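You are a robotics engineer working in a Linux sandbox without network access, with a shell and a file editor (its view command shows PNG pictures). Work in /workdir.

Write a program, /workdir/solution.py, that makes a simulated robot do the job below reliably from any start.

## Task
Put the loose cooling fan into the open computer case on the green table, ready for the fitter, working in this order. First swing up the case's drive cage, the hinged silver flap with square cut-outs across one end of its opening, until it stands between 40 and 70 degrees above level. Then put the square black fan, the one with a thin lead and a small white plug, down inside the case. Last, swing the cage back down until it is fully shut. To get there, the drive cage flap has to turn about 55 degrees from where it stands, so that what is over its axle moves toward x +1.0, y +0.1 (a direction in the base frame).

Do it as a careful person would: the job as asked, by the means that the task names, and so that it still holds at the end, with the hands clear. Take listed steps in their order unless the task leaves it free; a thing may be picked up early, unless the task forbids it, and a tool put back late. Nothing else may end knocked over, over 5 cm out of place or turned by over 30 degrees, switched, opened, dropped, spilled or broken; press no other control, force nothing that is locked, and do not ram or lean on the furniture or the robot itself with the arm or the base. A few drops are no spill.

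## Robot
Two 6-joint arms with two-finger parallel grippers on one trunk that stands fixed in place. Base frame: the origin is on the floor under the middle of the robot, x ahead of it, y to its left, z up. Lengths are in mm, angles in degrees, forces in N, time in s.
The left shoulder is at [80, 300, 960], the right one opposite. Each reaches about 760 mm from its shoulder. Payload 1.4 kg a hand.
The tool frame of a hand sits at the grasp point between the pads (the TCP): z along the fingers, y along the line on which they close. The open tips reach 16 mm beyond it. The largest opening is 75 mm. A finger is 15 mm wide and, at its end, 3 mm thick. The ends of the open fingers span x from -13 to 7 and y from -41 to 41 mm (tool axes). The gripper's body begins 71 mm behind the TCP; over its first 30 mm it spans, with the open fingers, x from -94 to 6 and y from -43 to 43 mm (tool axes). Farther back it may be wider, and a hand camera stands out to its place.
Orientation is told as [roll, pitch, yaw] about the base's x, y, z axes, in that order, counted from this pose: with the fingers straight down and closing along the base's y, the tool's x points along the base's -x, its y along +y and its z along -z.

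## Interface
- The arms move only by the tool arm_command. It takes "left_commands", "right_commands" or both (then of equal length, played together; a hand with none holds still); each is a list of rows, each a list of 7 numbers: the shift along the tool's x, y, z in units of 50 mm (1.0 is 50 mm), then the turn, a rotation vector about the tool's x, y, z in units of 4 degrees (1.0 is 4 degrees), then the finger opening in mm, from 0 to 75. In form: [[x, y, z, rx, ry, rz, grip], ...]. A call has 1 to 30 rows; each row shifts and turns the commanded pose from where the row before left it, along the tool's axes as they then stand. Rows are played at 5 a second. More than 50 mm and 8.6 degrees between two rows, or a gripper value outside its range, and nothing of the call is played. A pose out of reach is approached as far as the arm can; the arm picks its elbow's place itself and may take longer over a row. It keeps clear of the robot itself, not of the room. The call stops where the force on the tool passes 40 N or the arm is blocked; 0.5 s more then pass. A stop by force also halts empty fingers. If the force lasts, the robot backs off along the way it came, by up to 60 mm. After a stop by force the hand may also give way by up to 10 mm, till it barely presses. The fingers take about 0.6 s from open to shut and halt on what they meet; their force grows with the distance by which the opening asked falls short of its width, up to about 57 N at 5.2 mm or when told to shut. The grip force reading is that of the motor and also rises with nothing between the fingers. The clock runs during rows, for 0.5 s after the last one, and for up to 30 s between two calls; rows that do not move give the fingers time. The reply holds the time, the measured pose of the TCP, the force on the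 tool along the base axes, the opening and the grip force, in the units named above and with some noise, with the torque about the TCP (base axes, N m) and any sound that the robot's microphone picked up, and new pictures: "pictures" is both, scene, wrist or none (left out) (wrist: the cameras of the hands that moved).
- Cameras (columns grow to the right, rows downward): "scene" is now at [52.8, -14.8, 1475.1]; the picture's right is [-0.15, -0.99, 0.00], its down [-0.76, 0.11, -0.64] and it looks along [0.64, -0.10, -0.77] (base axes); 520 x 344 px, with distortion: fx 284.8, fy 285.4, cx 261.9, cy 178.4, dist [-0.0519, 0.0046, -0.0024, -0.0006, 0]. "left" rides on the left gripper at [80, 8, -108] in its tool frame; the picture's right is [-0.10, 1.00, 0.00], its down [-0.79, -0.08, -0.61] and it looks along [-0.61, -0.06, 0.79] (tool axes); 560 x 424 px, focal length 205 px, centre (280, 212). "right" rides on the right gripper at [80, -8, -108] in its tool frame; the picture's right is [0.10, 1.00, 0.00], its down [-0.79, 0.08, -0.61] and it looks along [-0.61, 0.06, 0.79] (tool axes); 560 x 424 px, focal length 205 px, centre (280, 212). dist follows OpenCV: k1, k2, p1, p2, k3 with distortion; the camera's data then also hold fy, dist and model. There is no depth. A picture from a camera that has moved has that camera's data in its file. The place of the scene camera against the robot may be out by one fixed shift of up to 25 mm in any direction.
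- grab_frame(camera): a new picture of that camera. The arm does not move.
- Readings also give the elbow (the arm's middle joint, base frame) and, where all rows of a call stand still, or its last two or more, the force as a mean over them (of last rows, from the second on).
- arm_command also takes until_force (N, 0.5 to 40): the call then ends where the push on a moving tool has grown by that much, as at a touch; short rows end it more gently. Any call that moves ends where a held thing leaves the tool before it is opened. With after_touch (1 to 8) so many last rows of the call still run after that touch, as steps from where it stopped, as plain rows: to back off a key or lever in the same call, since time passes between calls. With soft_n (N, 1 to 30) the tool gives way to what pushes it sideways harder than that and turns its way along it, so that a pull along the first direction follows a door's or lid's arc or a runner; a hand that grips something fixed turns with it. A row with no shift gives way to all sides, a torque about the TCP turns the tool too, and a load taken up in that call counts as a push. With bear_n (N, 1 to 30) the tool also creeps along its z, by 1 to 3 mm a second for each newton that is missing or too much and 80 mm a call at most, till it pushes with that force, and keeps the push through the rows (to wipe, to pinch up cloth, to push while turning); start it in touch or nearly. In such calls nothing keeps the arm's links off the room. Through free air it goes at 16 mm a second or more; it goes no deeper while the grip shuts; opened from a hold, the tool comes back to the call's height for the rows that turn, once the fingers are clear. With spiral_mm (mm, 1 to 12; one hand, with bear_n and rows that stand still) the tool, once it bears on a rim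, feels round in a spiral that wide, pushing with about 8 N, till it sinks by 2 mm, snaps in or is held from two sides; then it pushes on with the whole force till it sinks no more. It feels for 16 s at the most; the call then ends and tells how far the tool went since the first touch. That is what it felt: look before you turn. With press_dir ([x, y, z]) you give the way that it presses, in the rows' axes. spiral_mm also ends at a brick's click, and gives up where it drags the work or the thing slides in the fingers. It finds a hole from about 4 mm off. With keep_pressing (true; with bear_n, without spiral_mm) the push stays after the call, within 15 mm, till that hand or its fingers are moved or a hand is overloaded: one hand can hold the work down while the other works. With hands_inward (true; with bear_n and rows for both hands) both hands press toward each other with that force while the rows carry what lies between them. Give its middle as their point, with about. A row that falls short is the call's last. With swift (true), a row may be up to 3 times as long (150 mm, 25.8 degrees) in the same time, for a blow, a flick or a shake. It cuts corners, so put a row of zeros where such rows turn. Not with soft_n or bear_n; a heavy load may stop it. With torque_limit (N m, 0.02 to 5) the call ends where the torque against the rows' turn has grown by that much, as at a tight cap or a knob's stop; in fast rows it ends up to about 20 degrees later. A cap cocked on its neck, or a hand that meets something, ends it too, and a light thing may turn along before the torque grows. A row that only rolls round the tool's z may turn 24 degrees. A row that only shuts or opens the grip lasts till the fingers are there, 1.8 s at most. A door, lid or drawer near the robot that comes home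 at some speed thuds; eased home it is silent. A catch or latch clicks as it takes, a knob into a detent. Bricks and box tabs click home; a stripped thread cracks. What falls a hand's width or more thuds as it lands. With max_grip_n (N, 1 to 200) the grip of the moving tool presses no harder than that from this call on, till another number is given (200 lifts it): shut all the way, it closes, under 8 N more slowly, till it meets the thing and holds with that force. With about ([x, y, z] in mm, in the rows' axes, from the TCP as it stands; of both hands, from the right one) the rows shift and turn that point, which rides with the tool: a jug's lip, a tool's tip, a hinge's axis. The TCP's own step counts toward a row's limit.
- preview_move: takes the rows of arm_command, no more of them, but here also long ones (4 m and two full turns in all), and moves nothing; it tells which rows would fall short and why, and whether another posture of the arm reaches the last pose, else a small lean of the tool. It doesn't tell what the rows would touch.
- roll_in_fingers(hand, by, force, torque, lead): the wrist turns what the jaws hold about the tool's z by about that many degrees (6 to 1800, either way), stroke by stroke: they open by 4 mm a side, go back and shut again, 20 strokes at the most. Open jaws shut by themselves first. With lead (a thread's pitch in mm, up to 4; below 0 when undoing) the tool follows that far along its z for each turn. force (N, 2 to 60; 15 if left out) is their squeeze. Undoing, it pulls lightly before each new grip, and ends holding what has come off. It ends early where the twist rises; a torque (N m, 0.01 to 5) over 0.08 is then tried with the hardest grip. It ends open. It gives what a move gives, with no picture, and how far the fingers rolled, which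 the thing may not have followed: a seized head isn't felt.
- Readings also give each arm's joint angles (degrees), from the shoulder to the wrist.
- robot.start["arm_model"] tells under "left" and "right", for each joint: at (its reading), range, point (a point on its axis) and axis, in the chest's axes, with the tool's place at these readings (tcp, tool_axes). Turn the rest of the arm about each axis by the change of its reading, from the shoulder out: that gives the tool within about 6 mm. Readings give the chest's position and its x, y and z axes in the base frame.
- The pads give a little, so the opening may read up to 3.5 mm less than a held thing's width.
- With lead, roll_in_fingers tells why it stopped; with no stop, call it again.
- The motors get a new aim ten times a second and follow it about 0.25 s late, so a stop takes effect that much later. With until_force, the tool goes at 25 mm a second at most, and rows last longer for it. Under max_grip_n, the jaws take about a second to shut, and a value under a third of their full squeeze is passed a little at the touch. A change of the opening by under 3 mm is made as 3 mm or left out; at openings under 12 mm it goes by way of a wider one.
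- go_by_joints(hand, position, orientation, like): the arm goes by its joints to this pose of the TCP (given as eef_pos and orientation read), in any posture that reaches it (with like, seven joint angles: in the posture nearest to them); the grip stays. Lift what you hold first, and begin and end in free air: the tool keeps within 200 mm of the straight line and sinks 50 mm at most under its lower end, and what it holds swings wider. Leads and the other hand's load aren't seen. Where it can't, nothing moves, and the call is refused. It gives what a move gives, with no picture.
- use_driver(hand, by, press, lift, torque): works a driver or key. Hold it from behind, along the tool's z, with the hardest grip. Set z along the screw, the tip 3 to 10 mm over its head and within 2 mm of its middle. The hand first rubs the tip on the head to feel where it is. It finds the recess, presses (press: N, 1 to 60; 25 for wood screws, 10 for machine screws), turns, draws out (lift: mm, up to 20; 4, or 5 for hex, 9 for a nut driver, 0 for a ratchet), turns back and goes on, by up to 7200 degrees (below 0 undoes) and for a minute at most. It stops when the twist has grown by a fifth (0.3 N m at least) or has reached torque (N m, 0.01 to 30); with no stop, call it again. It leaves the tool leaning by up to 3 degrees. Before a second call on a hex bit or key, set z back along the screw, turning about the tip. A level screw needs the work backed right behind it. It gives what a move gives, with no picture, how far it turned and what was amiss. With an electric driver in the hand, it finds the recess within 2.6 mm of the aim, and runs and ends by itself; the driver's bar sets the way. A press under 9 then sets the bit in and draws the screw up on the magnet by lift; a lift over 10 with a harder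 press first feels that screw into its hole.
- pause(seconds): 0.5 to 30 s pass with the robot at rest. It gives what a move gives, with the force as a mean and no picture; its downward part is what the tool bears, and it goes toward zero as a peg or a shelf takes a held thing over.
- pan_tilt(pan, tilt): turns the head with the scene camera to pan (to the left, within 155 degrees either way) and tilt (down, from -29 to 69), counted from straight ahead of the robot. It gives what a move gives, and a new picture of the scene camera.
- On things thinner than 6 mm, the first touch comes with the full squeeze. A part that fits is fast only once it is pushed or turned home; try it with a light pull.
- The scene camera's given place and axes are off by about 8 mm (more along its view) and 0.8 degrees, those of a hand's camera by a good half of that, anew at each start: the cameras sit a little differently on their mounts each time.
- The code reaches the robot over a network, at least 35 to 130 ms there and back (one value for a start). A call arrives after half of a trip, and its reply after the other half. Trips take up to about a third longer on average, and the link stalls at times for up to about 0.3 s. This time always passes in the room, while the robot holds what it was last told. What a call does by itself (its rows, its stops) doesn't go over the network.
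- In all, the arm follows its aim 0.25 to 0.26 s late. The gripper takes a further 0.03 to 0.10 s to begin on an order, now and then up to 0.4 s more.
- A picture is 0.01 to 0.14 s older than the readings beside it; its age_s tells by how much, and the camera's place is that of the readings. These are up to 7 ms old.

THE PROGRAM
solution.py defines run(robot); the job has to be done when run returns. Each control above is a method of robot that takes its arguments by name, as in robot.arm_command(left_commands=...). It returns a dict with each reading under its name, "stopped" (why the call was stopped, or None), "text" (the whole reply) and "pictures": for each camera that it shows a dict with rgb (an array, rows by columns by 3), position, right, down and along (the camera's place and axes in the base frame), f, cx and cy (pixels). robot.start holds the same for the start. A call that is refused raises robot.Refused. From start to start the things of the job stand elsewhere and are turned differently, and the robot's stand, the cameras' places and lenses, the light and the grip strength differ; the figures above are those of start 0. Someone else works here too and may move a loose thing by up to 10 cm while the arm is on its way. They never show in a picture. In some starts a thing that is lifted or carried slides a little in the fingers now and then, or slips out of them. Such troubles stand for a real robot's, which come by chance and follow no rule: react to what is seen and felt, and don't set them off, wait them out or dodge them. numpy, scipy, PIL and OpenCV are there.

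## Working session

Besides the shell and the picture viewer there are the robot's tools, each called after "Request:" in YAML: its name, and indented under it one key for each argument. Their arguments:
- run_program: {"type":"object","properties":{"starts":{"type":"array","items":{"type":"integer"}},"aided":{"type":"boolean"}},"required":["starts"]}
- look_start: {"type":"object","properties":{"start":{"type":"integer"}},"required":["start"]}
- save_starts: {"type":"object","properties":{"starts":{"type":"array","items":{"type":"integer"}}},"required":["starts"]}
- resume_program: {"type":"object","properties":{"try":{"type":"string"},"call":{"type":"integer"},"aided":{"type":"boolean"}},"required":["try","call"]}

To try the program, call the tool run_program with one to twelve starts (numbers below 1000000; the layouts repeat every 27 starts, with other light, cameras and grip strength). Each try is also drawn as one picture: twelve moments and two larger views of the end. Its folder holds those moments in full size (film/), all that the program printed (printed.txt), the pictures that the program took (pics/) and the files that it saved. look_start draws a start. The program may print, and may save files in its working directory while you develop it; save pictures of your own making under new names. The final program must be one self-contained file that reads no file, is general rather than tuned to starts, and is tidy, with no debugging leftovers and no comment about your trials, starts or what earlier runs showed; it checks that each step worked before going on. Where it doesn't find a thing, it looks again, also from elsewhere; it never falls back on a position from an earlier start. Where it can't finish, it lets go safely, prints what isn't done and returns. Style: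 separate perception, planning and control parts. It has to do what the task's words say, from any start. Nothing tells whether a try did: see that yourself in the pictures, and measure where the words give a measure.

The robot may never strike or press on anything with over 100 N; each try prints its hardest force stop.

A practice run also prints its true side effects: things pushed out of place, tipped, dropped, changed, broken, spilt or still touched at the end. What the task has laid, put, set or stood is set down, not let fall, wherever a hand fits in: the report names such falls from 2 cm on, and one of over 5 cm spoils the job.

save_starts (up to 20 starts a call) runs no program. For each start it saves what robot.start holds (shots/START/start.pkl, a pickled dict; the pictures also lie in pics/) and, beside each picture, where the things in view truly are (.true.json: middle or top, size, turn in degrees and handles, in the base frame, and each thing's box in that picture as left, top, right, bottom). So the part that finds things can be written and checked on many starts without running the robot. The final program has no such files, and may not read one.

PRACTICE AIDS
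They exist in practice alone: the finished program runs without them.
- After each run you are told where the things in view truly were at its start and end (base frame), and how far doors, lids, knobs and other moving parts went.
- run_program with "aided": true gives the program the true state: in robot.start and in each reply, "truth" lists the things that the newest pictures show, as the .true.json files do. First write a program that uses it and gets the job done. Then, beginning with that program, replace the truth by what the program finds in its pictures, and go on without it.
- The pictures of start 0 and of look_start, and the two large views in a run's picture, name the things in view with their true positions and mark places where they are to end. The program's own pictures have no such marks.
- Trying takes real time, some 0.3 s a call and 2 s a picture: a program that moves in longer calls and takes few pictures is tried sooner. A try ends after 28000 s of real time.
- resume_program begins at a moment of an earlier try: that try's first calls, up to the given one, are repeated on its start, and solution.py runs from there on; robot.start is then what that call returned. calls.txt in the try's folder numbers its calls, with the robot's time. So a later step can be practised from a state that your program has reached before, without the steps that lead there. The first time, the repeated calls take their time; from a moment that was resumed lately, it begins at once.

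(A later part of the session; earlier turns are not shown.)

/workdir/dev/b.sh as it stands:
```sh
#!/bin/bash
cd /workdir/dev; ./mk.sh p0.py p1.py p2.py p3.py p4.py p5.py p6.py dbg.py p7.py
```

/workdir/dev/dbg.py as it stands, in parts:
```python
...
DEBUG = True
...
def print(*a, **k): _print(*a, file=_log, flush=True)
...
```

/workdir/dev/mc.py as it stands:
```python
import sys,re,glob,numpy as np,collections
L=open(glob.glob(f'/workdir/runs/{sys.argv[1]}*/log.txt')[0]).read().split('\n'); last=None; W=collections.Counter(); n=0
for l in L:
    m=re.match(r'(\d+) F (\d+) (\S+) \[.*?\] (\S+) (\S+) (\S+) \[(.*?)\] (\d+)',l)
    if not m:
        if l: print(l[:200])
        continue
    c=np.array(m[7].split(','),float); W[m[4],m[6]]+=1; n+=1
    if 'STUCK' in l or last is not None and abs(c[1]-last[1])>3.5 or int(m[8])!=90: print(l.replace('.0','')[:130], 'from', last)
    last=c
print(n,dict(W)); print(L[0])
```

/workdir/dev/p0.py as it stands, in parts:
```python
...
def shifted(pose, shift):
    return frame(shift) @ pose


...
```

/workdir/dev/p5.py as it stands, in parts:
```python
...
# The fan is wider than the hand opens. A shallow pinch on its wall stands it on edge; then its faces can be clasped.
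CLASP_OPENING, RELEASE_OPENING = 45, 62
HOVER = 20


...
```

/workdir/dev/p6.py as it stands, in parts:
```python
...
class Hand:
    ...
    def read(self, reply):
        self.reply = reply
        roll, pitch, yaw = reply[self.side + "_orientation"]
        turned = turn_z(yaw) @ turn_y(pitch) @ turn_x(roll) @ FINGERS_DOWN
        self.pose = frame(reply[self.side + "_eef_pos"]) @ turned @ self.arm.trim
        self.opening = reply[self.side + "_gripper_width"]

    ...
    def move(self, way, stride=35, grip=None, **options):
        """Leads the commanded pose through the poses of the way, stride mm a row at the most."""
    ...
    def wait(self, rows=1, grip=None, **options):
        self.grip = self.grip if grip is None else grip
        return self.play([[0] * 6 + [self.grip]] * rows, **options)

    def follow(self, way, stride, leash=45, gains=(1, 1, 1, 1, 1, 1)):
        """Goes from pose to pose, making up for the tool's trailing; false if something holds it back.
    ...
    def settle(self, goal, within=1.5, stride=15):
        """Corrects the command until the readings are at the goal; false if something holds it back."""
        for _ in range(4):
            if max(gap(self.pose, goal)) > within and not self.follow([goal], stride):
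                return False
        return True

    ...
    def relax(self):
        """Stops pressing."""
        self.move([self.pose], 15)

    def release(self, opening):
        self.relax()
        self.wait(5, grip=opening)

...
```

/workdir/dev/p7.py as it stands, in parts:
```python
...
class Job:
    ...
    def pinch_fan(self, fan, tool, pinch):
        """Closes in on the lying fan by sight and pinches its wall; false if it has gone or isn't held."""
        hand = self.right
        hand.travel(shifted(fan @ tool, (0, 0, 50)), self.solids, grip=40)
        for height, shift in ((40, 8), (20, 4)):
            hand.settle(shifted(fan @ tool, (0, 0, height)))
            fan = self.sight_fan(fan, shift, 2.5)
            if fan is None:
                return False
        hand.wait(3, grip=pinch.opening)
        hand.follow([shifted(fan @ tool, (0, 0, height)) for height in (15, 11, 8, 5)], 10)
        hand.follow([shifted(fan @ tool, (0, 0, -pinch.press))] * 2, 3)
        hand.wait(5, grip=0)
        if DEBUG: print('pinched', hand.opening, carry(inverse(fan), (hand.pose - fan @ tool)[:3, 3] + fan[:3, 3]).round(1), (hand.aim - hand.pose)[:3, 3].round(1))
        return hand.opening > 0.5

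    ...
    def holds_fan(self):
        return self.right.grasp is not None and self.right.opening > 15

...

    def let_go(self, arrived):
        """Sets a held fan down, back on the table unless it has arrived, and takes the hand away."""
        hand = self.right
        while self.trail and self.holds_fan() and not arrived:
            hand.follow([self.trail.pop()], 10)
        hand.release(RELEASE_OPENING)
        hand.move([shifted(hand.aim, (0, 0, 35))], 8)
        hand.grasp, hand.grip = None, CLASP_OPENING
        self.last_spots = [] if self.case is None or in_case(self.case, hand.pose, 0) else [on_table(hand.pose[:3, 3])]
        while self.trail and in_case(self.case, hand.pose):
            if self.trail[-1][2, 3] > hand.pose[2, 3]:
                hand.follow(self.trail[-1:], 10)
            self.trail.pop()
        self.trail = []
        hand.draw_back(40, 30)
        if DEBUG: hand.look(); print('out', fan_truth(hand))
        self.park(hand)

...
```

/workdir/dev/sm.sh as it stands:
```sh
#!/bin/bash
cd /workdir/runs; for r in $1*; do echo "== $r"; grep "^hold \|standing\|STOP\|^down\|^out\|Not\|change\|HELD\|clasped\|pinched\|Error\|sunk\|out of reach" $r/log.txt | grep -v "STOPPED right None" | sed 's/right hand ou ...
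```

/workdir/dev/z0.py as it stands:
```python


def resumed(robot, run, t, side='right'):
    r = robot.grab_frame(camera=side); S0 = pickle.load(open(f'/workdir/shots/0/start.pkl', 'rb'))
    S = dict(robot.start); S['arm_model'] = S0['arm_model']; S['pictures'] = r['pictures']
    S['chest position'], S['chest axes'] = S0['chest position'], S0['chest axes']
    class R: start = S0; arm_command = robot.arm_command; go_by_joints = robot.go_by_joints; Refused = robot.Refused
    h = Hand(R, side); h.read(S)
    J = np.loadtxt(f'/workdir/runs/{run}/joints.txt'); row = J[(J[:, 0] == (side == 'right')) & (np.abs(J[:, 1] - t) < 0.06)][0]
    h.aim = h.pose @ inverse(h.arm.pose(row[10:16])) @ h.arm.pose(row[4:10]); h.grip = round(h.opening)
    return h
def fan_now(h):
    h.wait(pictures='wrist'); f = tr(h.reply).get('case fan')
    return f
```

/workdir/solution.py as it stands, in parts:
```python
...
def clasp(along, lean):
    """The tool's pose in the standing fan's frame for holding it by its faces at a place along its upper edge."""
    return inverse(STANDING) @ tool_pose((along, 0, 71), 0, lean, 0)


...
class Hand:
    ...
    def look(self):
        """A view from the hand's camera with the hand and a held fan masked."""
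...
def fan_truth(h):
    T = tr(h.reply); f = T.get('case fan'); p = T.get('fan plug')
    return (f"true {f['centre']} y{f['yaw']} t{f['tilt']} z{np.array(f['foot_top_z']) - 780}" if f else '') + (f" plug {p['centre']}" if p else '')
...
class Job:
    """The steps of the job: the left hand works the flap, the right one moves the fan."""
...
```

Request:
resume_program:
  try: "047_start103"
  call: 73
  aided: true

```text
start 103: the program ran to its end; ended at 2265 s after 1437 calls; force stops 0; side effects: none; picture: runs/052_start103/film.png
truly, at the start (base frame, mm): drive cage flap middle [759.0, 53.0, 932.0], turned to -0.0 degrees (shut 0.0, open 95.0); case fan middle [526.0, -285.0, 792.0], turned 95.0 degrees; computer case middle [668.0, 71.0, 860.0], turned -89.0 degrees; fan rotor middle [526.0, -285.0, 794.0], turned to -0.0 degrees (shut 0.0, open 360.0); fan plug middle [570.0, -354.0, 783.0], turned 180.0 degrees; power supply fan rotor middle [499.0, 189.0, 883.0], turned to 0.0 degrees (shut 0.0, open 360.0); fan lead middle [605.0, -306.0, 782.0]; kitchen scale tare button middle [544.0, 315.0, 799.0], slid to -0.0 (shut 0.0, open 2.0); card slot cover middle [497.0, -42.0, 841.0], turned -89.0 degrees; kitchen scale middle [630.0, 370.0, 789.0], turned -90.0 degrees; processor fan rotor middle [597.0, 49.0, 844.0], turned to -0.0 degrees (shut 0.0, open 360.0); pass stamp middle [780.0, -280.0, 815.0], turned -100.0 degrees; dust brush middle [777.0, -460.0, 786.0], turned -180.0 degrees; top blue drawer cabinet drawer middle [628.0, -140.0, 537.0], slid to 0.0 (shut 0.0, open 315.0); low-profile memory module middle [670.0, 51.0, 805.0], turned -89.0 degrees
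truly, at the end (base frame, mm): drive cage flap middle [780.0, 54.0, 984.0], turned to 55.2 degrees (shut 0.0, open 95.0); case fan middle [608.0, -287.0, 820.0], turned 67.0 degrees; computer case middle [668.0, 71.0, 860.0], turned -89.0 degrees; fan lead middle [681.0, -301.0, 794.0]; fan plug middle [672.0, -361.0, 783.0], turned -137.0 degrees; pass stamp middle [780.0, -280.0, 815.0], turned -100.0 degrees; dust brush middle [777.0, -460.0, 786.0], turned -180.0 degrees; card slot cover middle [497.0, -42.0, 841.0], turned -89.0 degrees; processor fan rotor middle [597.0, 49.0, 844.0], turned to 0.0 degrees (shut 0.0, open 360.0); low-profile memory module middle [670.0, 51.0, 805.0], turned -89.0 degrees; top blue drawer cabinet drawer middle [628.0, -140.0, 537.0], slid to 0.0 (shut 0.0, open 315.0); graphics card middle [792.0, -592.0, 787.0], turned -180.0 degrees; spare slot cover middle [986.0, -259.0, 791.0], turned 177.0 degrees; top grey drawer cabinet drawer middle [628.0, -480.0, 537.0], slid to 0.0 (shut 0.0, open 315.0); spare slot cover middle [990.0, -236.0, 791.0], turned -176.0 degrees; parts bin middle [990.0, -260.0, 842.0], turned -90.0 degrees
truly, parts that move: drive cage flap turns from 0 (shut) to 95 (open) degrees: -0 at the start, -0 to 55.2 on the way, 55.2 at the end; fan rotor turns from 0 (shut) to 360 (open) degrees: -0 at the start, -0 to -0 on the way, -0 at the end; power supply fan rotor turns from 0 (shut) to 360 (open) degrees: 0 at the start, 0 to 0 on the way, 0 at the end; kitchen scale tare button slides from 0 (shut) to 2 (open) mm: -0 at the start, -0 to -0 on the way, -0 at the end; processor fan rotor turns from 0 (shut) to 360 (open) degrees: -0 at the start, -0 to -0 on the way, 0 at the end; top blue drawer cabinet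 drawer slides from 0 (shut) to 315 (open) mm: 0 at the start, 0 to 0 on the way, 0 at the end; top grey drawer cabinet drawer slides from 0 (shut) to 315 (open) mm: 0 at the start, 0 to 0 on the way, 0 at the end
```

```bash
cd /workdir/dev; python3 mc.py 052
```

```text
24 F 20 16.8 [-1.  4. 32.] 24.7 24.7 24.5 [605, -293, 820] 90 [780, 860]  from [ 607. -284.  820.]
  TEXT 762.7 right hand out of reach, approached as far as the arm can: row 2 (row 2: the arm can't take that pose from this posture; short by 7.0 mm and 0.0 degrees)
  TEXT 762.7 right hand out of reach, approached as far as the arm can: row 2 (row 2: the arm can't take that pose from this posture; short by 7.0 mm and 0.0 degrees)
STOPPED right None [1.4, -0.7, -1.8]
anchored 763.5 [ 5.6 -0.5  3.8][ 0.5  1.1 -0.3]
36 F 20 16.3 [-6.  2. 35.] 24.7 24.7 24.7 [609, -304, 820] 90 [780, 860]  from [ 615. -280.  820.]
53 F 20 17.2 [-5. -1. 30.] 24 24 24 [604, -302, 820] 90 [780, 860]  from [ 608. -289.  820.]
72 F 20 16.3 [ 4. -0. 42.] 24.5 24.5 24.5 [608, -305, 820] 90 [780, 860]  from [ 605. -281.  820.]
83 F 20 16.7 [ 4. -1. 28.] 24.7 24.7 24.7 [598, -292, 820] 90 [780, 860]  from [ 597. -296.  820.]
88 F 20 16.3 [-2. -1. 33.] 24.7 24.7 24.7 [609, -302, 820] 90 [780, 860]  from [ 590. -288.  820.]
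100 {('24.2', '24.2'): 5, ('24.7', '24.7'): 44, ('24.5', '24.5'): 27, ('24.7', '24.5'): 6, ('24.0', '24.0'): 6, ('25.0', '25.0'): 6, ('25.0', '24.7'): 1, ('24.2', '24.5'): 1, ('24.2', '24.0'): 3, ('24.7', '25.0'): 1}
0 F 20 16.5 [ 2. -2. 21.] 24.2 24.2 24.2 [608.0, -306.0, 820.0] 90 [780.0, 860.0] 
```

```bash
cd /workdir/dev; grep -n "" ../runs/047_start101/log.txt | sed -n '1,50p' | cut -c1-190
```

```text
1:calib left 0.82 [ 1.8 -4.1  3. ]
2:calib left 0.94 [ 1.5 -4.2  3.6]
3:calib right 0.89 [ 5.4 -5.5  1.6]
4:scene 1 0.76 [691.8  85.9 770.9][-0.5  0.7 -0.3]
5:  case fit 2 0.74 180
6:     trim [ 3.8  1.9 -5. ] [687.6  69.1 793.9][ 0.  -0.  -0.3]
7:flap 0 0.84 true None
8:  case fit 3 0.79 220
9:     trim [ 4.4  0.2 -5.4] [681.2  74.9 802.3][ 0.  -0.  -0.3]
10:   drive -17.0 [ 2.2 -4.7  5.3][ 0.8 -0.   0.3]
11:   drive -17.5 [ 1.2  3.6 -1.8][ 0.1 -0.   0.1]
12:   drive -15.2 [ 1.3  8.  -5.1][-0.6 -0.1  0. ]
13:   drive -11.0 [ 1.   9.4 -5.9][-0.9 -0.   0.1]
14:   drive -6.4 [ 0.6 10.2 -6.2][-0.8 -0.1 -0. ]
15:   drive -4.1 [ 1.  14.9 -8.5][-1.4 -0.1 -0.2]
16:   drive -3.5 [  0.4  22.6 -12.5][-2.8 -0.1 -0.2]
17:   drive -2.6 [  0.6  30.1 -16. ][-4.4 -0.1 -0.3]
18:   drive -1.3 [  1.5  37.6 -17.5][-5.6  0.1 -0.3]
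19:   drive -0.8 [  0.5  46.2 -20.5][-7.1  0.  -0.2]
20:STOPPED left stopped in row 2 (left hand): the arm was blocked (hand on something outside); the commanded pose is now the measured one [-2.9, 1.1, -0.9]
21:   drive -3.7 [0. 0. 0.][0. 0. 0.]
22:   drive -1.5 [-0.7  6.5  0.1][-1.3 -0.  -0.2]
23:   drive -1.1 [ 1.  15.9 -2.3][-3.3  0.  -0.4]
24:   drive -1.2 [-1.  25.3 -6.1][-5.  -0.  -0.3]
25:   drive 1.1 [-0.3 29.7 -8.7][-5.6 -0.  -0.3]
26:   drive 3.1 [  0.7  33.7 -13.6][-5.3  0.1 -0.4]
27:   drive 6.1 [  0.9  36.5 -16.8][-5.2  0.2 -0.5]
28:   drive 11.9 [  1.6  34.9 -16.9][-4.9  0.3 -0.3]
29:   drive 15.4 [  1.2  37.6 -16.9][-5.1  0.4 -0.3]
30:   drive 17.5 [  3.   42.8 -17.1][-5.9  0.3 -0.6]
31:   drive 21.5 [  1.7  44.4 -16.4][-6.3  0.1 -0.6]
32:   drive 24.5 [  1.1  47.9 -16.2][-7.   0.1 -0.8]
33:   drive 29.7 [  1.6  47.  -14.3][-7.4 -0.  -0.9]
34:   drive 40.9 [ 1.  33.2 -7.5][-5.4  0.1 -0.5]
35:   drive 49.4 [ 1.5 22.4 -1.6][-4.1 -0.1 -0.6]
36:   drive 57.8 [ 3.4 11.5  1.5][-2.2 -0.2 -0.2]
37:  case fit 4 0.72 189
38:     trim [ 3.8  1.9 -4.7] [687.3  69.1 794.6][ 0.  -0.  -0.3]
39:flap 58.5 0.73 true None
40:holds 37 (0, 38, 0):19 (0, 26, 0):19 (0, 32, 0):19
41:scene 5 0.72 [694.4  85.6 772.8][-0.6 -0.1 -0.3]
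42:   spot [ 668 -258] 0.97
43:   spot [ 576 -690] 0.41
44:   spot [ 744 -522] 0.41
45:   spot [ 680 -242] 0.87
46:  fan fit 6 0.87 240 [ 683.6 -242.   781.1][  0.2  -1.2 136.7]
47:     black 0.96
48:   
49:     label 0.14
50:     lead 0 []
```

```bash
cd /workdir/dev; mkdir -p old5; cp p?.py old5/; python3 - <<'EOF'
s=open('p5.py').read()
s=s.replace("""CLASP_OPENING, RELEASE_OPENING = 45, 62
HOVER = 20
""","""# The clasp is light, since a hard one can wedge a fingertip between the fan's struts.
PINCH_FORCE, CLASP_FORCE = 200, 20
CLASP_OPENING, RELEASE_OPENING = 45, 62
HOVER = 20
""")
open('p5.py','w').write(s)
s=open('p6.py').read()
s=s.replace("""    def release(self, opening):
""","""    def shut(self, force):
        self.wait(7, grip=0, max_grip_n=force)

    def release(self, opening):
""")
open('p6.py','w').write(s)
s=open('p7.py').read()
s=s.replace("""        hand.wait(5, grip=0)
        if DEBUG: print('pinched'""","""        hand.shut(PINCH_FORCE)
        if DEBUG: print('pinched'""")
s=s.replace("""            hand.wait(5, grip=0)
            if DEBUG: print('clasped'""","""            hand.shut(CLASP_FORCE)
            if DEBUG: print('clasped'""")
s=s.replace('''    def let_go(self, arrived):
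''','''    def leave_fan(self):
        """Opens the hand and lifts it off the fan; a fan that is then still felt in it is stripped off by pressing."""
        hand, held = self.right, self.holds_fan()
        hand.release(RELEASE_OPENING)
        way = [shifted(hand.pose, (0, 0, up)) for up in (0, 6, 22, 38)]
        for press in (20, 25, 30, 35):
            hand.follow(way[2:], 8)
            if held:
                hand.shut(CLASP_FORCE)
            if DEBUG: print('left', held, hand.opening, (hand.pose - way[0])[:3, 3].round(1))
            if not (held and self.holds_fan()):
                break
            hand.follow(way[2::-1], 8)
            hand.wait(5, grip=RELEASE_OPENING)
            hand.move([shifted(hand.aim, (0, 0, -press))], 5)
            hand.relax()
        hand.grasp = None
        hand.wait(3, grip=CLASP_OPENING)

    def let_go(self, arrived):
''')
s=s.replace("""        hand.release(RELEASE_OPENING)
        hand.move([shifted(hand.aim, (0, 0, 35))], 8)
        hand.grasp, hand.grip = None, CLASP_OPENING
""","""        self.leave_fan()
""")
open('p7.py','w').write(s)
EOF
grep -n "shut(\|leave_fan" p7.py
```

```text
180:        hand.shut(PINCH_FORCE)
233:            hand.shut(CLASP_FORCE)
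290:    def leave_fan(self):
298:                hand.shut(CLASP_FORCE)
314:        self.leave_fan()
```

```bash
cd /workdir/dev; cat > z1.py <<'EOF'
def run(robot):
    h = resumed(robot, '047_start103', 208.2); h.grip = 0; h.grasp = clasp(0, 26)
    job = Job.__new__(Job); job.right = h
    job.leave_fan(); h.wait(pictures='both'); print(fan_truth(h))
    h.follow([shifted(h.pose, (10, 0, z)) for z in (40, 80, 120)], 10); h.look(); print(fan_truth(h))
EOF
./b.sh; cat z0.py z1.py >> ../solution.py
```

```text
(no output)
```

Request:
resume_program:
  try: "047_start103"
  call: 123
  aided: true

```text
start 103: the program ran to its end; ended at 239 s after 20 calls; force stops 0; side effects: none; picture: runs/053_start103/film.png
truly, at the start (base frame, mm): drive cage flap middle [759.0, 53.0, 932.0], turned to -0.0 degrees (shut 0.0, open 95.0); case fan middle [526.0, -285.0, 792.0], turned 95.0 degrees; computer case middle [668.0, 71.0, 860.0], turned -89.0 degrees; fan rotor middle [526.0, -285.0, 794.0], turned to -0.0 degrees (shut 0.0, open 360.0); fan plug middle [570.0, -354.0, 783.0], turned 180.0 degrees; power supply fan rotor middle [499.0, 189.0, 883.0], turned to 0.0 degrees (shut 0.0, open 360.0); fan lead middle [605.0, -306.0, 782.0]; kitchen scale tare button middle [544.0, 315.0, 799.0], slid to -0.0 (shut 0.0, open 2.0); card slot cover middle [497.0, -42.0, 841.0], turned -89.0 degrees; kitchen scale middle [630.0, 370.0, 789.0], turned -90.0 degrees; processor fan rotor middle [597.0, 49.0, 844.0], turned to -0.0 degrees (shut 0.0, open 360.0); pass stamp middle [780.0, -280.0, 815.0], turned -100.0 degrees; dust brush middle [777.0, -460.0, 786.0], turned -180.0 degrees; top blue drawer cabinet drawer middle [628.0, -140.0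, 537.0], slid to 0.0 (shut 0.0, open 315.0); low-profile memory module middle [670.0, 51.0, 805.0], turned -89.0 degrees
truly, at the end (base frame, mm): drive cage flap middle [780.0, 54.0, 983.0], turned to 54.2 degrees (shut 0.0, open 95.0); case fan middle [563.0, -10.0, 839.0], turned 91.0 degrees; computer case middle [668.0, 71.0, 860.0], turned -89.0 degrees; card slot cover middle [497.0, -42.0, 841.0], turned -89.0 degrees; processor fan rotor middle [597.0, 49.0, 844.0], turned to 0.0 degrees (shut 0.0, open 360.0); low-profile memory module middle [670.0, 51.0, 805.0], turned -89.0 degrees; power supply fan rotor middle [499.0, 189.0, 883.0], turned to 0.0 degrees (shut 0.0, open 360.0); pass stamp middle [780.0, -280.0, 815.0], turned -100.0 degrees; kitchen scale tare button middle [544.0, 315.0, 799.0], slid to -0.0 (shut 0.0, open 2.0); top blue drawer cabinet drawer middle [628.0, -140.0, 537.0], slid to 0.0 (shut 0.0, open 315.0); kitchen scale middle [630.0, 370.0, 789.0], turned -90.0 degrees
truly, parts that move: drive cage flap turns from 0 (shut) to 95 (open) degrees: -0 at the start, -0 to 55.2 on the way, 54.2 at the end; fan rotor turns from 0 (shut) to 360 (open) degrees: -0 at the start, -0 to -0 on the way, -0 at the end; power supply fan rotor turns from 0 (shut) to 360 (open) degrees: 0 at the start, 0 to 0 on the way, 0 at the end; kitchen scale tare button slides from 0 (shut) to 2 (open) mm: -0 at the start, -0 to -0 on the way, -0 at the end; processor fan rotor turns from 0 (shut) to 360 (open) degrees: -0 at the start, -0 to -0 on the way, 0 at the end; top blue drawer cabinet drawer slides from 0 (shut) to 315 (open) mm: 0 at the start, 0 to 0 on the way, 0 at the end; second blue drawer cabinet drawer slides from 0 (shut) to 315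 (open) mm: 0 at the start, 0 to 0 on the way, 0 at the end
```

```bash
cd /workdir/dev; cat ../runs/053*/log.txt | cut -c1-250
```

```text
left True 24.0 [-0.6 -1.9 23.7]
left True 0.0 [-2.4 -2.7 29.1]
true [563.0, -10.0, 839.0] y91.0 t73 z[ 16. 101.]
  TEXT 237.2 right hand out of reach, approached as far as the arm can: row 2 (row 2: the arm can't take that pose from this posture; short by 10.0 mm and 0.0 degrees)
  TEXT 237.2 right hand out of reach, approached as far as the arm can: row 2 (row 2: the arm can't take that pose from this posture; short by 10.0 mm and 0.0 degrees)
STOPPED right None [-4.4, -1.4, -0.3]
anchored 238.1 [1.6 0.1 1.8][ 0.1  0.3 -0.1]
true [563.0, -10.0, 839.0] y91.0 t73 z[ 16. 101.]
```

```bash
cd /workdir/dev; python3 - <<'EOF'
s=open('p7.py').read()
old=s[s.index("        way = [shifted(hand.pose, (0, 0, up)) for up in (0, 6, 22, 38)]"):s.index("        hand.grasp = None\n        hand.wait(3, grip=CLASP_OPENING)")]
new='''        down = [shifted(hand.pose, (0, 0, up)) for up in (38, 22, 6, 0)]
        for press in (20, 25, 30, 35):
            hand.follow(down[1::-1], 8)
            if held:
                hand.settle(down[0], within=5)
                hand.shut(CLASP_FORCE)
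            if DEBUG: print('left', held, hand.opening, (hand.pose - down[-1])[:3, 3].round(1))
            if not (held and self.holds_fan()):
                break
            hand.follow(down[1:], 8)
            hand.wait(5, grip=RELEASE_OPENING)
            hand.move([shifted(hand.aim, (0, 0, -press))], 5)
            hand.relax()
'''
s=s.replace(old,new)
open('p7.py','w').write(s)
EOF
sed -i 's/\^hold \\|standing/^left \\|^hold \\|standing/' sm.sh; ./b.sh
```

```text
(no output)
```

Request:
run_program:
  starts: [109,110,111,112,113,114,115,116,117]

```text
start 109: the program ran to its end; ended at 319 s after 171 calls; force stops 0; side effects: none; picture: runs/054_start109/film.png
truly, at the start (base frame, mm): drive cage flap middle [747.0, 86.0, 932.0], turned to -0.0 degrees (shut 0.0, open 95.0); case fan middle [535.0, -217.0, 792.0], turned -17.0 degrees; computer case middle [656.0, 99.0, 860.0], turned -86.0 degrees; fan lead middle [528.0, -287.0, 781.0]; fan rotor middle [535.0, -217.0, 794.0], turned to -0.0 degrees (shut 0.0, open 360.0); power supply fan rotor middle [481.0, 209.0, 883.0], turned to 0.0 degrees (shut 0.0, open 360.0); fan plug middle [570.0, -303.0, 783.0], turned 180.0 degrees; kitchen scale tare button middle [544.0, 365.0, 799.0], slid to -0.0 (shut 0.0, open 2.0); card slot cover middle [491.0, -23.0, 841.0], turned -86.0 degrees; kitchen scale middle [630.0, 420.0, 789.0], turned -90.0 degrees; processor fan rotor middle [587.0, 73.0, 844.0], turned to -0.0 degrees (shut 0.0, open 360.0); dust brush middle [777.0, -410.0, 786.0], turned -180.0 degrees; pass stamp middle [780.0, -230.0, 815.0], turned -100.0 degrees; low-profile memory module middle [659.0, 79.0, 805.0], turned -86.0 degrees; top grey drawer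 cabinet drawer middle [628.0, -430.0, 537.0], slid to 0.0 (shut 0.0, open 315.0)
truly, at the end (base frame, mm): drive cage flap middle [747.0, 86.0, 932.0], turned to -0.0 degrees (shut 0.0, open 95.0); case fan middle [539.0, -20.0, 843.0], turned 110.0 degrees; computer case middle [656.0, 99.0, 860.0], turned -86.0 degrees; power supply fan rotor middle [481.0, 209.0, 883.0], turned to 0.0 degrees (shut 0.0, open 360.0); kitchen scale tare button middle [544.0, 365.0, 799.0], slid to -0.0 (shut 0.0, open 2.0); kitchen scale middle [630.0, 420.0, 789.0], turned -90.0 degrees
truly, parts that move: drive cage flap turns from 0 (shut) to 95 (open) degrees: -0 at the start, -0 to 56.6 on the way, -0 at the end; fan rotor turns from 0 (shut) to 360 (open) degrees: -0 at the start, -13.5 to 181.5 on the way, 173.6 at the end; power supply fan rotor turns from 0 (shut) to 360 (open) degrees: 0 at the start, 0 to 0 on the way, 0 at the end; kitchen scale tare button slides from 0 (shut) to 2 (open) mm: -0 at the start, -0 to -0 on the way, -0 at the end; processor fan rotor turns from 0 (shut) to 360 (open) degrees: -0 at the start, -0 to -0 on the way, -0 at the end; top grey drawer cabinet drawer slides from 0 (shut) to 315 (open) mm: 0 at the start, 0 to 0 on the way, 0 at the end; top blue drawer cabinet drawer slides from 0 (shut) to 315 (open) mm: 0 at the start, 0 to 0 on the way, 0 at the end; second blue drawer cabinet drawer slides from 0 (shut) to 315 (open) mm: 0 at the start, 0 to 0 on the way, 0 at the end

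start 110: the program ran to its end; ended at 323 s after 168 calls; force stops 0; side effects: none; picture: runs/054_start110/film.png
truly, at the start (base frame, mm): drive cage flap middle [613.0, 296.0, 932.0], turned to -0.0 degrees (shut 0.0, open 95.0); case fan middle [564.0, -46.0, 792.0], turned -151.0 degrees; computer case middle [522.0, 309.0, 860.0], turned -85.0 degrees; processor fan rotor middle [453.0, 283.0, 844.0], turned to -0.0 degrees (shut 0.0, open 360.0); power supply fan rotor middle [346.0, 417.0, 883.0], turned to 0.0 degrees (shut 0.0, open 360.0); card slot cover middle [358.0, 186.0, 841.0], turned -85.0 degrees; low-profile memory module middle [525.0, 289.0, 805.0], turned -85.0 degrees; fan plug middle [470.0, -104.0, 783.0], turned -180.0 degrees; dust brush middle [677.0, -210.0, 786.0], turned -180.0 degrees; graphics card middle [692.0, -342.0, 787.0], turned -180.0 degrees; fan rotor middle [564.0, -46.0, 794.0], turned to -0.0 degrees (shut 0.0, open 360.0); fan lead middle [502.0, -14.0, 781.0]; kitchen scale middle [530.0, 620.0, 789.0], turned -90.0 degrees; top grey drawer cabinet drawer middle [528.0, -230.0, 537.0], slid to 0.0 (shut 0.0, open 315.0); pass stamp middle [680.0, -30.0, 815.0], turned -100.0 degrees; top blue drawer cabinet drawer middle [528.0, 110.0, 537.0], slid to 0.0 (shut 0.0, open 315.0)
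truly, at the end (base frame, mm): drive cage flap middle [613.0, 296.0, 932.0], turned to -0.0 degrees (shut 0.0, open 95.0); case fan middle [425.0, 221.0, 839.0], turned -178.0 degrees; computer case middle [522.0, 309.0, 860.0], turned -85.0 degrees; power supply fan rotor middle [347.0, 417.0, 883.0], turned to 0.0 degrees (shut 0.0, open 360.0); fan lead middle [398.0, 230.0, 858.0]; processor fan rotor middle [453.0, 283.0, 844.0], turned to 0.0 degrees (shut 0.0, open 360.0); card slot cover middle [358.0, 186.0, 841.0], turned -85.0 degrees; fan rotor middle [425.0, 219.0, 839.0], turned to 39.6 degrees (shut 0.0, open 360.0); low-profile memory module middle [525.0, 289.0, 805.0], turned -85.0 degrees; kitchen scale middle [530.0, 620.0, 789.0], turned -90.0 degrees; graphics card middle [692.0, -342.0, 787.0], turned -180.0 degrees
truly, parts that move: drive cage flap turns from 0 (shut) to 95 (open) degrees: -0 at the start, -0 to 58 on the way, -0 at the end; processor fan rotor turns from 0 (shut) to 360 (open) degrees: -0 at the start, -0 to -0 on the way, 0 at the end; power supply fan rotor turns from 0 (shut) to 360 (open) degrees: 0 at the start, 0 to 0 on the way, 0 at the end; fan rotor turns from 0 (shut) to 360 (open) degrees: -0 at the start, -8 to 39.6 on the way, 39.6 at the end; top grey drawer cabinet drawer slides from 0 (shut) to 315 (open) mm: 0 at the start, 0 to 0 on the way, 0 at the end; top blue drawer cabinet drawer slides from 0 (shut) to 315 (open) mm: 0 at the start, 0 to 0 on the way, 0 at the end; kitchen scale tare button slides from 0 (shut) to 2 (open) mm: -0 at the start, -0 to -0 on the way, -0 at the end

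start 111: the program ran to its end; ended at 382 s after 213 calls; force stops 0; side effects: none; picture: runs/054_start111/film.png
truly, at the start (base frame, mm): drive cage flap middle [775.0, 61.0, 932.0], turned to -0.0 degrees (shut 0.0, open 95.0); case fan middle [597.0, -178.0, 794.0], turned 169.0 degrees; computer case middle [685.0, 82.0, 860.0], turned -90.0 degrees; power supply fan rotor middle [519.0, 204.0, 883.0], turned to 0.0 degrees (shut 0.0, open 360.0); fan plug middle [570.0, -303.0, 782.0], turned 180.0 degrees; fan lead middle [591.0, -209.0, 783.0]; fan rotor middle [596.0, -178.0, 796.0], turned to 0.0 degrees (shut 0.0, open 360.0); kitchen scale middle [630.0, 420.0, 789.0], turned -90.0 degrees; card slot cover middle [512.0, -28.0, 841.0], turned -90.0 degrees; processor fan rotor middle [614.0, 61.0, 844.0], turned to -0.0 degrees (shut 0.0, open 360.0); low-profile memory module middle [687.0, 62.0, 805.0], turned -90.0 degrees; dust brush middle [777.0, -410.0, 786.0], turned -180.0 degrees; pass stamp middle [780.0, -230.0, 815.0], turned -100.0 degrees; top grey drawer cabinet drawer middle [628.0, -430.0, 537.0], slid to 0.0 (shut 0.0, open 315.0)
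truly, at the end (base frame, mm): drive cage flap middle [775.0, 61.0, 932.0], turned to -0.0 degrees (shut 0.0, open 95.0); case fan middle [594.0, -49.0, 835.0], turned -179.0 degrees; computer case middle [685.0, 82.0, 860.0], turned -90.0 degrees; kitchen scale tare button middle [544.0, 365.0, 799.0], slid to -0.0 (shut 0.0, open 2.0); power supply fan rotor middle [519.0, 204.0, 883.0], turned to 0.0 degrees (shut 0.0, open 360.0); kitchen scale middle [630.0, 420.0, 789.0], turned -90.0 degrees
truly, parts that move: drive cage flap turns from 0 (shut) to 95 (open) degrees: -0 at the start, -0 to 56.7 on the way, -0 at the end; power supply fan rotor turns from 0 (shut) to 360 (open) degrees: 0 at the start, 0 to 0 on the way, 0 at the end; fan rotor turns from 0 (shut) to 360 (open) degrees: 0 at the start, 0 to 49.9 on the way, 46.1 at the end; processor fan rotor turns from 0 (shut) to 360 (open) degrees: -0 at the start, -0 to -0 on the way, -0 at the end; top grey drawer cabinet drawer slides from 0 (shut) to 315 (open) mm: 0 at the start, 0 to 0 on the way, 0 at the end; kitchen scale tare button slides from 0 (shut) to 2 (open) mm: -0 at the start, -0 to -0 on the way, -0 at the end; top blue drawer cabinet drawer slides from 0 (shut) to 315 (open) mm: 0 at the start, 0 to 0 on the way, 0 at the end; second blue drawer cabinet drawer slides from 0 (shut) to 315 (open) mm: 0 at the start, 0 to 0 on the way, 0 at the end

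start 112: the program ran to its end; ended at 342 s after 176 calls; force stops 0; side effects: none; picture: runs/054_start112/film.png
truly, at the start (base frame, mm): drive cage flap middle [735.0, 103.0, 932.0], turned to -0.0 degrees (shut 0.0, open 95.0); case fan middle [611.0, -174.0, 794.0], turned 124.0 degrees; computer case middle [645.0, 125.0, 860.0], turned -91.0 degrees; fan plug middle [520.0, -304.0, 782.0], turned 180.0 degrees; power supply fan rotor middle [481.0, 249.0, 883.0], turned to 0.0 degrees (shut 0.0, open 360.0); kitchen scale tare button middle [494.0, 365.0, 799.0], slid to -0.0 (shut 0.0, open 2.0); fan lead middle [593.0, -229.0, 782.0]; fan rotor middle [611.0, -174.0, 796.0], turned to 1.1 degrees (shut 0.0, open 360.0); kitchen scale middle [580.0, 420.0, 789.0], turned -90.0 degrees; card slot cover middle [470.0, 17.0, 841.0], turned -91.0 degrees; processor fan rotor middle [574.0, 105.0, 844.0], turned to -0.0 degrees (shut 0.0, open 360.0); pass stamp middle [730.0, -230.0, 815.0], turned -100.0 degrees; dust brush middle [727.0, -410.0, 786.0], turned -180.0 degrees; low-profile memory module middle [647.0, 105.0, 805.0], turned -91.0 degrees; top grey drawer cabinet drawer middle [578.0, -430.0, 537.0], slid to 0.0 (shut 0.0, open 315.0); graphics card middle [742.0, -542.0, 787.0], turned -180.0 degrees
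truly, at the end (base frame, mm): drive cage flap middle [735.0, 103.0, 932.0], turned to -0.0 degrees (shut 0.0, open 95.0); case fan middle [533.0, -12.0, 830.0], turned 89.0 degrees; computer case middle [645.0, 125.0, 860.0], turned -91.0 degrees; power supply fan rotor middle [481.0, 249.0, 883.0], turned to 0.0 degrees (shut 0.0, open 360.0); kitchen scale tare button middle [494.0, 365.0, 799.0], slid to -0.0 (shut 0.0, open 2.0); kitchen scale middle [580.0, 420.0, 789.0], turned -90.0 degrees; dust brush middle [727.0, -410.0, 786.0], turned -180.0 degrees
truly, parts that move: drive cage flap turns from 0 (shut) to 95 (open) degrees: -0 at the start, -0 to 57.8 on the way, -0 at the end; power supply fan rotor turns from 0 (shut) to 360 (open) degrees: 0 at the start, 0 to 0 on the way, 0 at the end; kitchen scale tare button slides from 0 (shut) to 2 (open) mm: -0 at the start, -0 to -0 on the way, -0 at the end; fan rotor turns from 0 (shut) to 360 (open) degrees: 1.1 at the start, 1.1 to 13.5 on the way, 10.5 at the end; processor fan rotor turns from 0 (shut) to 360 (open) degrees: -0 at the start, -0 to -0 on the way, 0 at the end; top grey drawer cabinet drawer slides from 0 (shut) to 315 (open) mm: 0 at the start, 0 to 0 on the way, 0 at the end; top blue drawer cabinet drawer slides from 0 (shut) to 315 (open) mm: 0 at the start, 0 to 0 on the way, 0 at the end; second blue drawer cabinet drawer slides from 0 (shut) to 315 (open) mm: 0 at the start, 0 to 0 on the way, 0 at the end

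start 113: the program ran to its end; ended at 390 s after 201 calls; force stops 0; side effects: none; picture: runs/054_start113/film.png
truly, at the start (base frame, mm): drive cage flap middle [775.0, 61.0, 932.0], turned to -0.0 degrees (shut 0.0, open 95.0); case fan middle [664.0, -275.0, 792.0], turned -43.0 degrees; computer case middle [685.0, 82.0, 860.0], turned -90.0 degrees; power supply fan rotor middle [519.0, 204.0, 883.0], turned to 0.0 degrees (shut 0.0, open 360.0); kitchen scale tare button middle [544.0, 365.0, 799.0], slid to -0.0 (shut 0.0, open 2.0); fan plug middle [570.0, -303.0, 782.0], turned -180.0 degrees; fan lead middle [577.0, -252.0, 790.0]; kitchen scale middle [630.0, 420.0, 789.0], turned -90.0 degrees; fan rotor middle [664.0, -275.0, 794.0], turned to -0.0 degrees (shut 0.0, open 360.0); card slot cover middle [512.0, -28.0, 841.0], turned -90.0 degrees; processor fan rotor middle [614.0, 61.0, 844.0], turned to -0.0 degrees (shut 0.0, open 360.0); low-profile memory module middle [687.0, 62.0, 805.0], turned -90.0 degrees; pass stamp middle [780.0, -230.0, 815.0], turned -100.0 degrees; dust brush middle [777.0, -410.0, 786.0], turned -180.0 degrees; top grey drawer cabinet drawer middle [628.0, -430.0, 537.0], slid to 0.0 (shut 0.0, open 315.0)
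truly, at the end (base frame, mm): drive cage flap middle [775.0, 61.0, 932.0], turned to -0.0 degrees (shut 0.0, open 95.0); case fan middle [575.0, -23.0, 843.0], turned 86.0 degrees; computer case middle [685.0, 82.0, 860.0], turned -90.0 degrees; kitchen scale tare button middle [544.0, 365.0, 799.0], slid to -0.0 (shut 0.0, open 2.0); power supply fan rotor middle [519.0, 204.0, 883.0], turned to 0.0 degrees (shut 0.0, open 360.0); kitchen scale middle [630.0, 420.0, 789.0], turned -90.0 degrees
truly, parts that move: drive cage flap turns from 0 (shut) to 95 (open) degrees: -0 at the start, -0 to 53.2 on the way, -0 at the end; power supply fan rotor turns from 0 (shut) to 360 (open) degrees: 0 at the start, 0 to 0 on the way, 0 at the end; kitchen scale tare button slides from 0 (shut) to 2 (open) mm: -0 at the start, -0 to -0 on the way, -0 at the end; fan rotor turns from 0 (shut) to 360 (open) degrees: -0 at the start, -35.5 to -0 on the way, -31.1 at the end; processor fan rotor turns from 0 (shut) to 360 (open) degrees: -0 at the start, -0 to -0 on the way, 0 at the end; top grey drawer cabinet drawer slides from 0 (shut) to 315 (open) mm: 0 at the start, 0 to 0 on the way, 0 at the end; top blue drawer cabinet drawer slides from 0 (shut) to 315 (open) mm: 0 at the start, 0 to 0 on the way, 0 at the end; second blue drawer cabinet drawer slides from 0 (shut) to 315 (open) mm: 0 at the start, 0 to 0 on the way, 0 at the end

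start 114: the program ran to its end; ended at 331 s after 184 calls; force stops 0; side effects: none; picture: runs/054_start114/film.png
truly, at the start (base frame, mm): drive cage flap middle [637.0, 272.0, 932.0], turned to -0.0 degrees (shut 0.0, open 95.0); case fan middle [579.0, 2.0, 794.0], turned 121.0 degrees; computer case middle [550.0, 303.0, 860.0], turned -97.0 degrees; processor fan rotor middle [477.0, 291.0, 844.0], turned to -0.0 degrees (shut 0.0, open 360.0); card slot cover middle [365.0, 216.0, 841.0], turned -97.0 degrees; power supply fan rotor middle [400.0, 444.0, 883.0], turned to 0.0 degrees (shut 0.0, open 360.0); low-profile memory module middle [550.0, 283.0, 805.0], turned -97.0 degrees; fan plug middle [470.0, -104.0, 782.0], turned 180.0 degrees; dust brush middle [677.0, -210.0, 786.0], turned -180.0 degrees; graphics card middle [692.0, -342.0, 787.0], turned -180.0 degrees; fan lead middle [554.0, -45.0, 782.0]; fan rotor middle [579.0, 2.0, 796.0], turned to 0.0 degrees (shut 0.0, open 360.0); top grey drawer cabinet drawer middle [528.0, -230.0, 537.0], slid to 0.0 (shut 0.0, open 315.0); pass stamp middle [680.0, -30.0, 815.0], turned -100.0 degrees; top blue drawer cabinet drawer middle [528.0, 110.0, 537.0], slid to 0.0 (shut 0.0, open 315.0)
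truly, at the end (base frame, mm): drive cage flap middle [637.0, 272.0, 932.0], turned to -0.0 degrees (shut 0.0, open 95.0); case fan middle [436.0, 188.0, 844.0], turned -98.0 degrees; computer case middle [550.0, 303.0, 860.0], turned -97.0 degrees; card slot cover middle [365.0, 216.0, 841.0], turned -97.0 degrees; processor fan rotor middle [477.0, 291.0, 844.0], turned to 11.5 degrees (shut 0.0, open 360.0); fan plug middle [515.0, 250.0, 860.0], turned 78.0 degrees; fan rotor middle [437.0, 188.0, 844.0], turned to -42.4 degrees (shut 0.0, open 360.0); fan lead middle [461.0, 222.0, 819.0]; kitchen scale middle [530.0, 620.0, 789.0], turned -90.0 degrees; graphics card middle [692.0, -342.0, 787.0], turned -180.0 degrees; low-profile memory module middle [550.0, 283.0, 805.0], turned -97.0 degrees; dust brush middle [677.0, -210.0, 786.0], turned -180.0 degrees
truly, parts that move: drive cage flap turns from 0 (shut) to 95 (open) degrees: -0 at the start, -0 to 57.8 on the way, -0 at the end; processor fan rotor turns from 0 (shut) to 360 (open) degrees: -0 at the start, -0 to 11.5 on the way, 11.5 at the end; power supply fan rotor turns from 0 (shut) to 360 (open) degrees: 0 at the start, 0 to 0 on the way, 0 at the end; fan rotor turns from 0 (shut) to 360 (open) degrees: 0 at the start, -48.7 to 0.2 on the way, -42.4 at the end; top grey drawer cabinet drawer slides from 0 (shut) to 315 (open) mm: 0 at the start, 0 to 0 on the way, 0 at the end; top blue drawer cabinet drawer slides from 0 (shut) to 315 (open) mm: 0 at the start, 0 to 0 on the way, 0 at the end; kitchen scale tare button slides from 0 (shut) to 2 (open) mm: -0 at the start, -0 to -0 on the way, -0 at the end; second blue drawer cabinet drawer slides from 0 (shut) to 315 (open) mm: 0 at the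 start, 0 to 0 on the way, 0 at the end

start 115: the program ran to its end; ended at 319 s after 172 calls; force stops 0; side effects: none; picture: runs/054_start115/film.png
truly, at the start (base frame, mm): drive cage flap middle [775.0, 61.0, 932.0], turned to -0.0 degrees (shut 0.0, open 95.0); case fan middle [565.0, -172.0, 792.0], turned -61.0 degrees; computer case middle [685.0, 82.0, 860.0], turned -90.0 degrees; power supply fan rotor middle [519.0, 204.0, 883.0], turned to 0.0 degrees (shut 0.0, open 360.0); fan lead middle [514.0, -234.0, 781.0]; kitchen scale tare button middle [544.0, 365.0, 799.0], slid to -0.0 (shut 0.0, open 2.0); fan plug middle [570.0, -304.0, 783.0], turned 180.0 degrees; fan rotor middle [565.0, -172.0, 794.0], turned to -0.0 degrees (shut 0.0, open 360.0); kitchen scale middle [630.0, 420.0, 789.0], turned -90.0 degrees; card slot cover middle [512.0, -28.0, 841.0], turned -90.0 degrees; processor fan rotor middle [614.0, 61.0, 844.0], turned to -0.0 degrees (shut 0.0, open 360.0); low-profile memory module middle [687.0, 62.0, 805.0], turned -90.0 degrees; dust brush middle [777.0, -410.0, 786.0], turned -180.0 degrees; pass stamp middle [780.0, -230.0, 815.0], turned -100.0 degrees; top grey drawer cabinet drawer middle [628.0, -430.0, 537.0], slid to 0.0 (shut 0.0, open 315.0)
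truly, at the end (base frame, mm): drive cage flap middle [775.0, 61.0, 932.0], turned to -0.0 degrees (shut 0.0, open 95.0); case fan middle [593.0, 1.0, 839.0], turned 90.0 degrees; computer case middle [685.0, 82.0, 860.0], turned -90.0 degrees; power supply fan rotor middle [519.0, 204.0, 883.0], turned to 0.0 degrees (shut 0.0, open 360.0); kitchen scale middle [630.0, 420.0, 789.0], turned -90.0 degrees
truly, parts that move: drive cage flap turns from 0 (shut) to 95 (open) degrees: -0 at the start, -0 to 55.3 on the way, -0 at the end; power supply fan rotor turns from 0 (shut) to 360 (open) degrees: 0 at the start, 0 to 0 on the way, 0 at the end; kitchen scale tare button slides from 0 (shut) to 2 (open) mm: -0 at the start, -0 to -0 on the way, -0 at the end; fan rotor turns from 0 (shut) to 360 (open) degrees: -0 at the start, -15.4 to 15.1 on the way, -15.4 at the end; processor fan rotor turns from 0 (shut) to 360 (open) degrees: -0 at the start, -0 to 5.7 on the way, 5.7 at the end; top grey drawer cabinet drawer slides from 0 (shut) to 315 (open) mm: 0 at the start, 0 to 0 on the way, 0 at the end; top blue drawer cabinet drawer slides from 0 (shut) to 315 (open) mm: 0 at the start, 0 to 0 on the way, 0 at the end; second blue drawer cabinet drawer slides from 0 (shut) to 315 (open) mm: 0 at the start, 0 to 0 on the way, 0 at the end

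start 116: the program ran to its end; ended at 394 s after 213 calls; force stops 0; side effects: none; picture: runs/054_start116/film.png
truly, at the start (base frame, mm): drive cage flap middle [768.0, 17.0, 932.0], turned to -0.0 degrees (shut 0.0, open 95.0); case fan middle [556.0, -230.0, 792.0], turned 118.0 degrees; computer case middle [678.0, 35.0, 860.0], turned -89.0 degrees; kitchen scale tare button middle [544.0, 315.0, 799.0], slid to -0.0 (shut 0.0, open 2.0); power supply fan rotor middle [510.0, 155.0, 883.0], turned to 0.0 degrees (shut 0.0, open 360.0); fan rotor middle [556.0, -230.0, 794.0], turned to 0.0 degrees (shut 0.0, open 360.0); fan plug middle [570.0, -354.0, 783.0], turned -180.0 degrees; fan lead middle [614.0, -270.0, 781.0]; card slot cover middle [507.0, -77.0, 841.0], turned -89.0 degrees; kitchen scale middle [630.0, 370.0, 789.0], turned -90.0 degrees; processor fan rotor middle [607.0, 14.0, 844.0], turned to -0.0 degrees (shut 0.0, open 360.0); pass stamp middle [780.0, -280.0, 815.0], turned -100.0 degrees; low-profile memory module middle [680.0, 15.0, 805.0], turned -89.0 degrees; top blue drawer cabinet drawer middle [628.0, -140.0, 537.0], slid to 0.0 (shut 0.0, open 315.0)
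truly, at the end (base frame, mm): drive cage flap middle [768.0, 17.0, 932.0], turned to -0.0 degrees (shut 0.0, open 95.0); case fan middle [570.0, -106.0, 830.0], turned -92.0 degrees; computer case middle [678.0, 35.0, 860.0], turned -89.0 degrees; power supply fan rotor middle [510.0, 155.0, 883.0], turned to 0.0 degrees (shut 0.0, open 360.0); card slot cover middle [507.0, -77.0, 841.0], turned -89.0 degrees; fan rotor middle [570.0, -107.0, 828.0], turned to 56.0 degrees (shut 0.0, open 360.0); kitchen scale middle [630.0, 370.0, 789.0], turned -90.0 degrees
truly, parts that move: drive cage flap turns from 0 (shut) to 95 (open) degrees: -0 at the start, -0 to 51.7 on the way, -0 at the end; kitchen scale tare button slides from 0 (shut) to 2 (open) mm: -0 at the start, -0 to -0 on the way, -0 at the end; power supply fan rotor turns from 0 (shut) to 360 (open) degrees: 0 at the start, 0 to 0 on the way, 0 at the end; fan rotor turns from 0 (shut) to 360 (open) degrees: 0 at the start, -2.9 to 63.2 on the way, 56 at the end; processor fan rotor turns from 0 (shut) to 360 (open) degrees: -0 at the start, -0 to -0 on the way, 0 at the end; top blue drawer cabinet drawer slides from 0 (shut) to 315 (open) mm: 0 at the start, 0 to 0 on the way, 0 at the end; top grey drawer cabinet drawer slides from 0 (shut) to 315 (open) mm: 0 at the start, 0 to 0 on the way, 0 at the end; second blue drawer cabinet drawer slides from 0 (shut) to 315 (open) mm: 0 at the start, 0 to 0 on the way, 0 at the end

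start 117: the program ran to its end; ended at 324 s after 173 calls; force stops 0; side effects: none; picture: runs/054_start117/film.png
truly, at the start (base frame, mm): drive cage flap middle [725.0, 61.0, 932.0], turned to -0.0 degrees (shut 0.0, open 95.0); case fan middle [583.0, -299.0, 792.0], turned 7.0 degrees; computer case middle [635.0, 82.0, 860.0], turned -90.0 degrees; fan plug middle [520.0, -304.0, 783.0], turned -180.0 degrees; fan lead middle [538.0, -329.0, 782.0]; power supply fan rotor middle [469.0, 204.0, 883.0], turned to 0.0 degrees (shut 0.0, open 360.0); fan rotor middle [583.0, -299.0, 794.0], turned to -0.0 degrees (shut 0.0, open 360.0); kitchen scale tare button middle [494.0, 365.0, 799.0], slid to -0.0 (shut 0.0, open 2.0); card slot cover middle [462.0, -28.0, 841.0], turned -90.0 degrees; kitchen scale middle [580.0, 420.0, 789.0], turned -90.0 degrees; pass stamp middle [730.0, -230.0, 815.0], turned -100.0 degrees; dust brush middle [727.0, -410.0, 786.0], turned -180.0 degrees; processor fan rotor middle [564.0, 61.0, 844.0], turned to -0.0 degrees (shut 0.0, open 360.0); top grey drawer cabinet drawer middle [578.0, -430.0, 537.0], slid to 0.0 (shut 0.0, open 315.0); low-profile memory module middle [637.0, 62.0, 805.0], turned -90.0 degrees; top blue drawer cabinet drawer middle [578.0, -90.0, 537.0], slid to 0.0 (shut 0.0, open 315.0)
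truly, at the end (base frame, mm): drive cage flap middle [725.0, 61.0, 932.0], turned to -0.0 degrees (shut 0.0, open 95.0); case fan middle [529.0, -53.0, 832.0], turned 2.0 degrees; computer case middle [635.0, 82.0, 860.0], turned -90.0 degrees; kitchen scale tare button middle [494.0, 365.0, 799.0], slid to -0.0 (shut 0.0, open 2.0); power supply fan rotor middle [469.0, 204.0, 883.0], turned to 0.0 degrees (shut 0.0, open 360.0); kitchen scale middle [580.0, 420.0, 789.0], turned -90.0 degrees; dust brush middle [727.0, -410.0, 786.0], turned -180.0 degrees
truly, parts that move: drive cage flap turns from 0 (shut) to 95 (open) degrees: -0 at the start, -0 to 54.6 on the way, -0 at the end; power supply fan rotor turns from 0 (shut) to 360 (open) degrees: 0 at the start, 0 to 0 on the way, 0 at the end; fan rotor turns from 0 (shut) to 360 (open) degrees: -0 at the start, -72.8 to 22.7 on the way, -44 at the end; kitchen scale tare button slides from 0 (shut) to 2 (open) mm: -0 at the start, -0 to -0 on the way, -0 at the end; processor fan rotor turns from 0 (shut) to 360 (open) degrees: -0 at the start, -0 to -0 on the way, 0 at the end; top grey drawer cabinet drawer slides from 0 (shut) to 315 (open) mm: 0 at the start, 0 to 0 on the way, 0 at the end; top blue drawer cabinet drawer slides from 0 (shut) to 315 (open) mm: 0 at the start, 0 to 0 on the way, 0 at the end; second grey drawer cabinet drawer slides from 0 (shut) to 315 (open) mm: 0 at the start, 0 to 0 on the way, 0 at the end
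```

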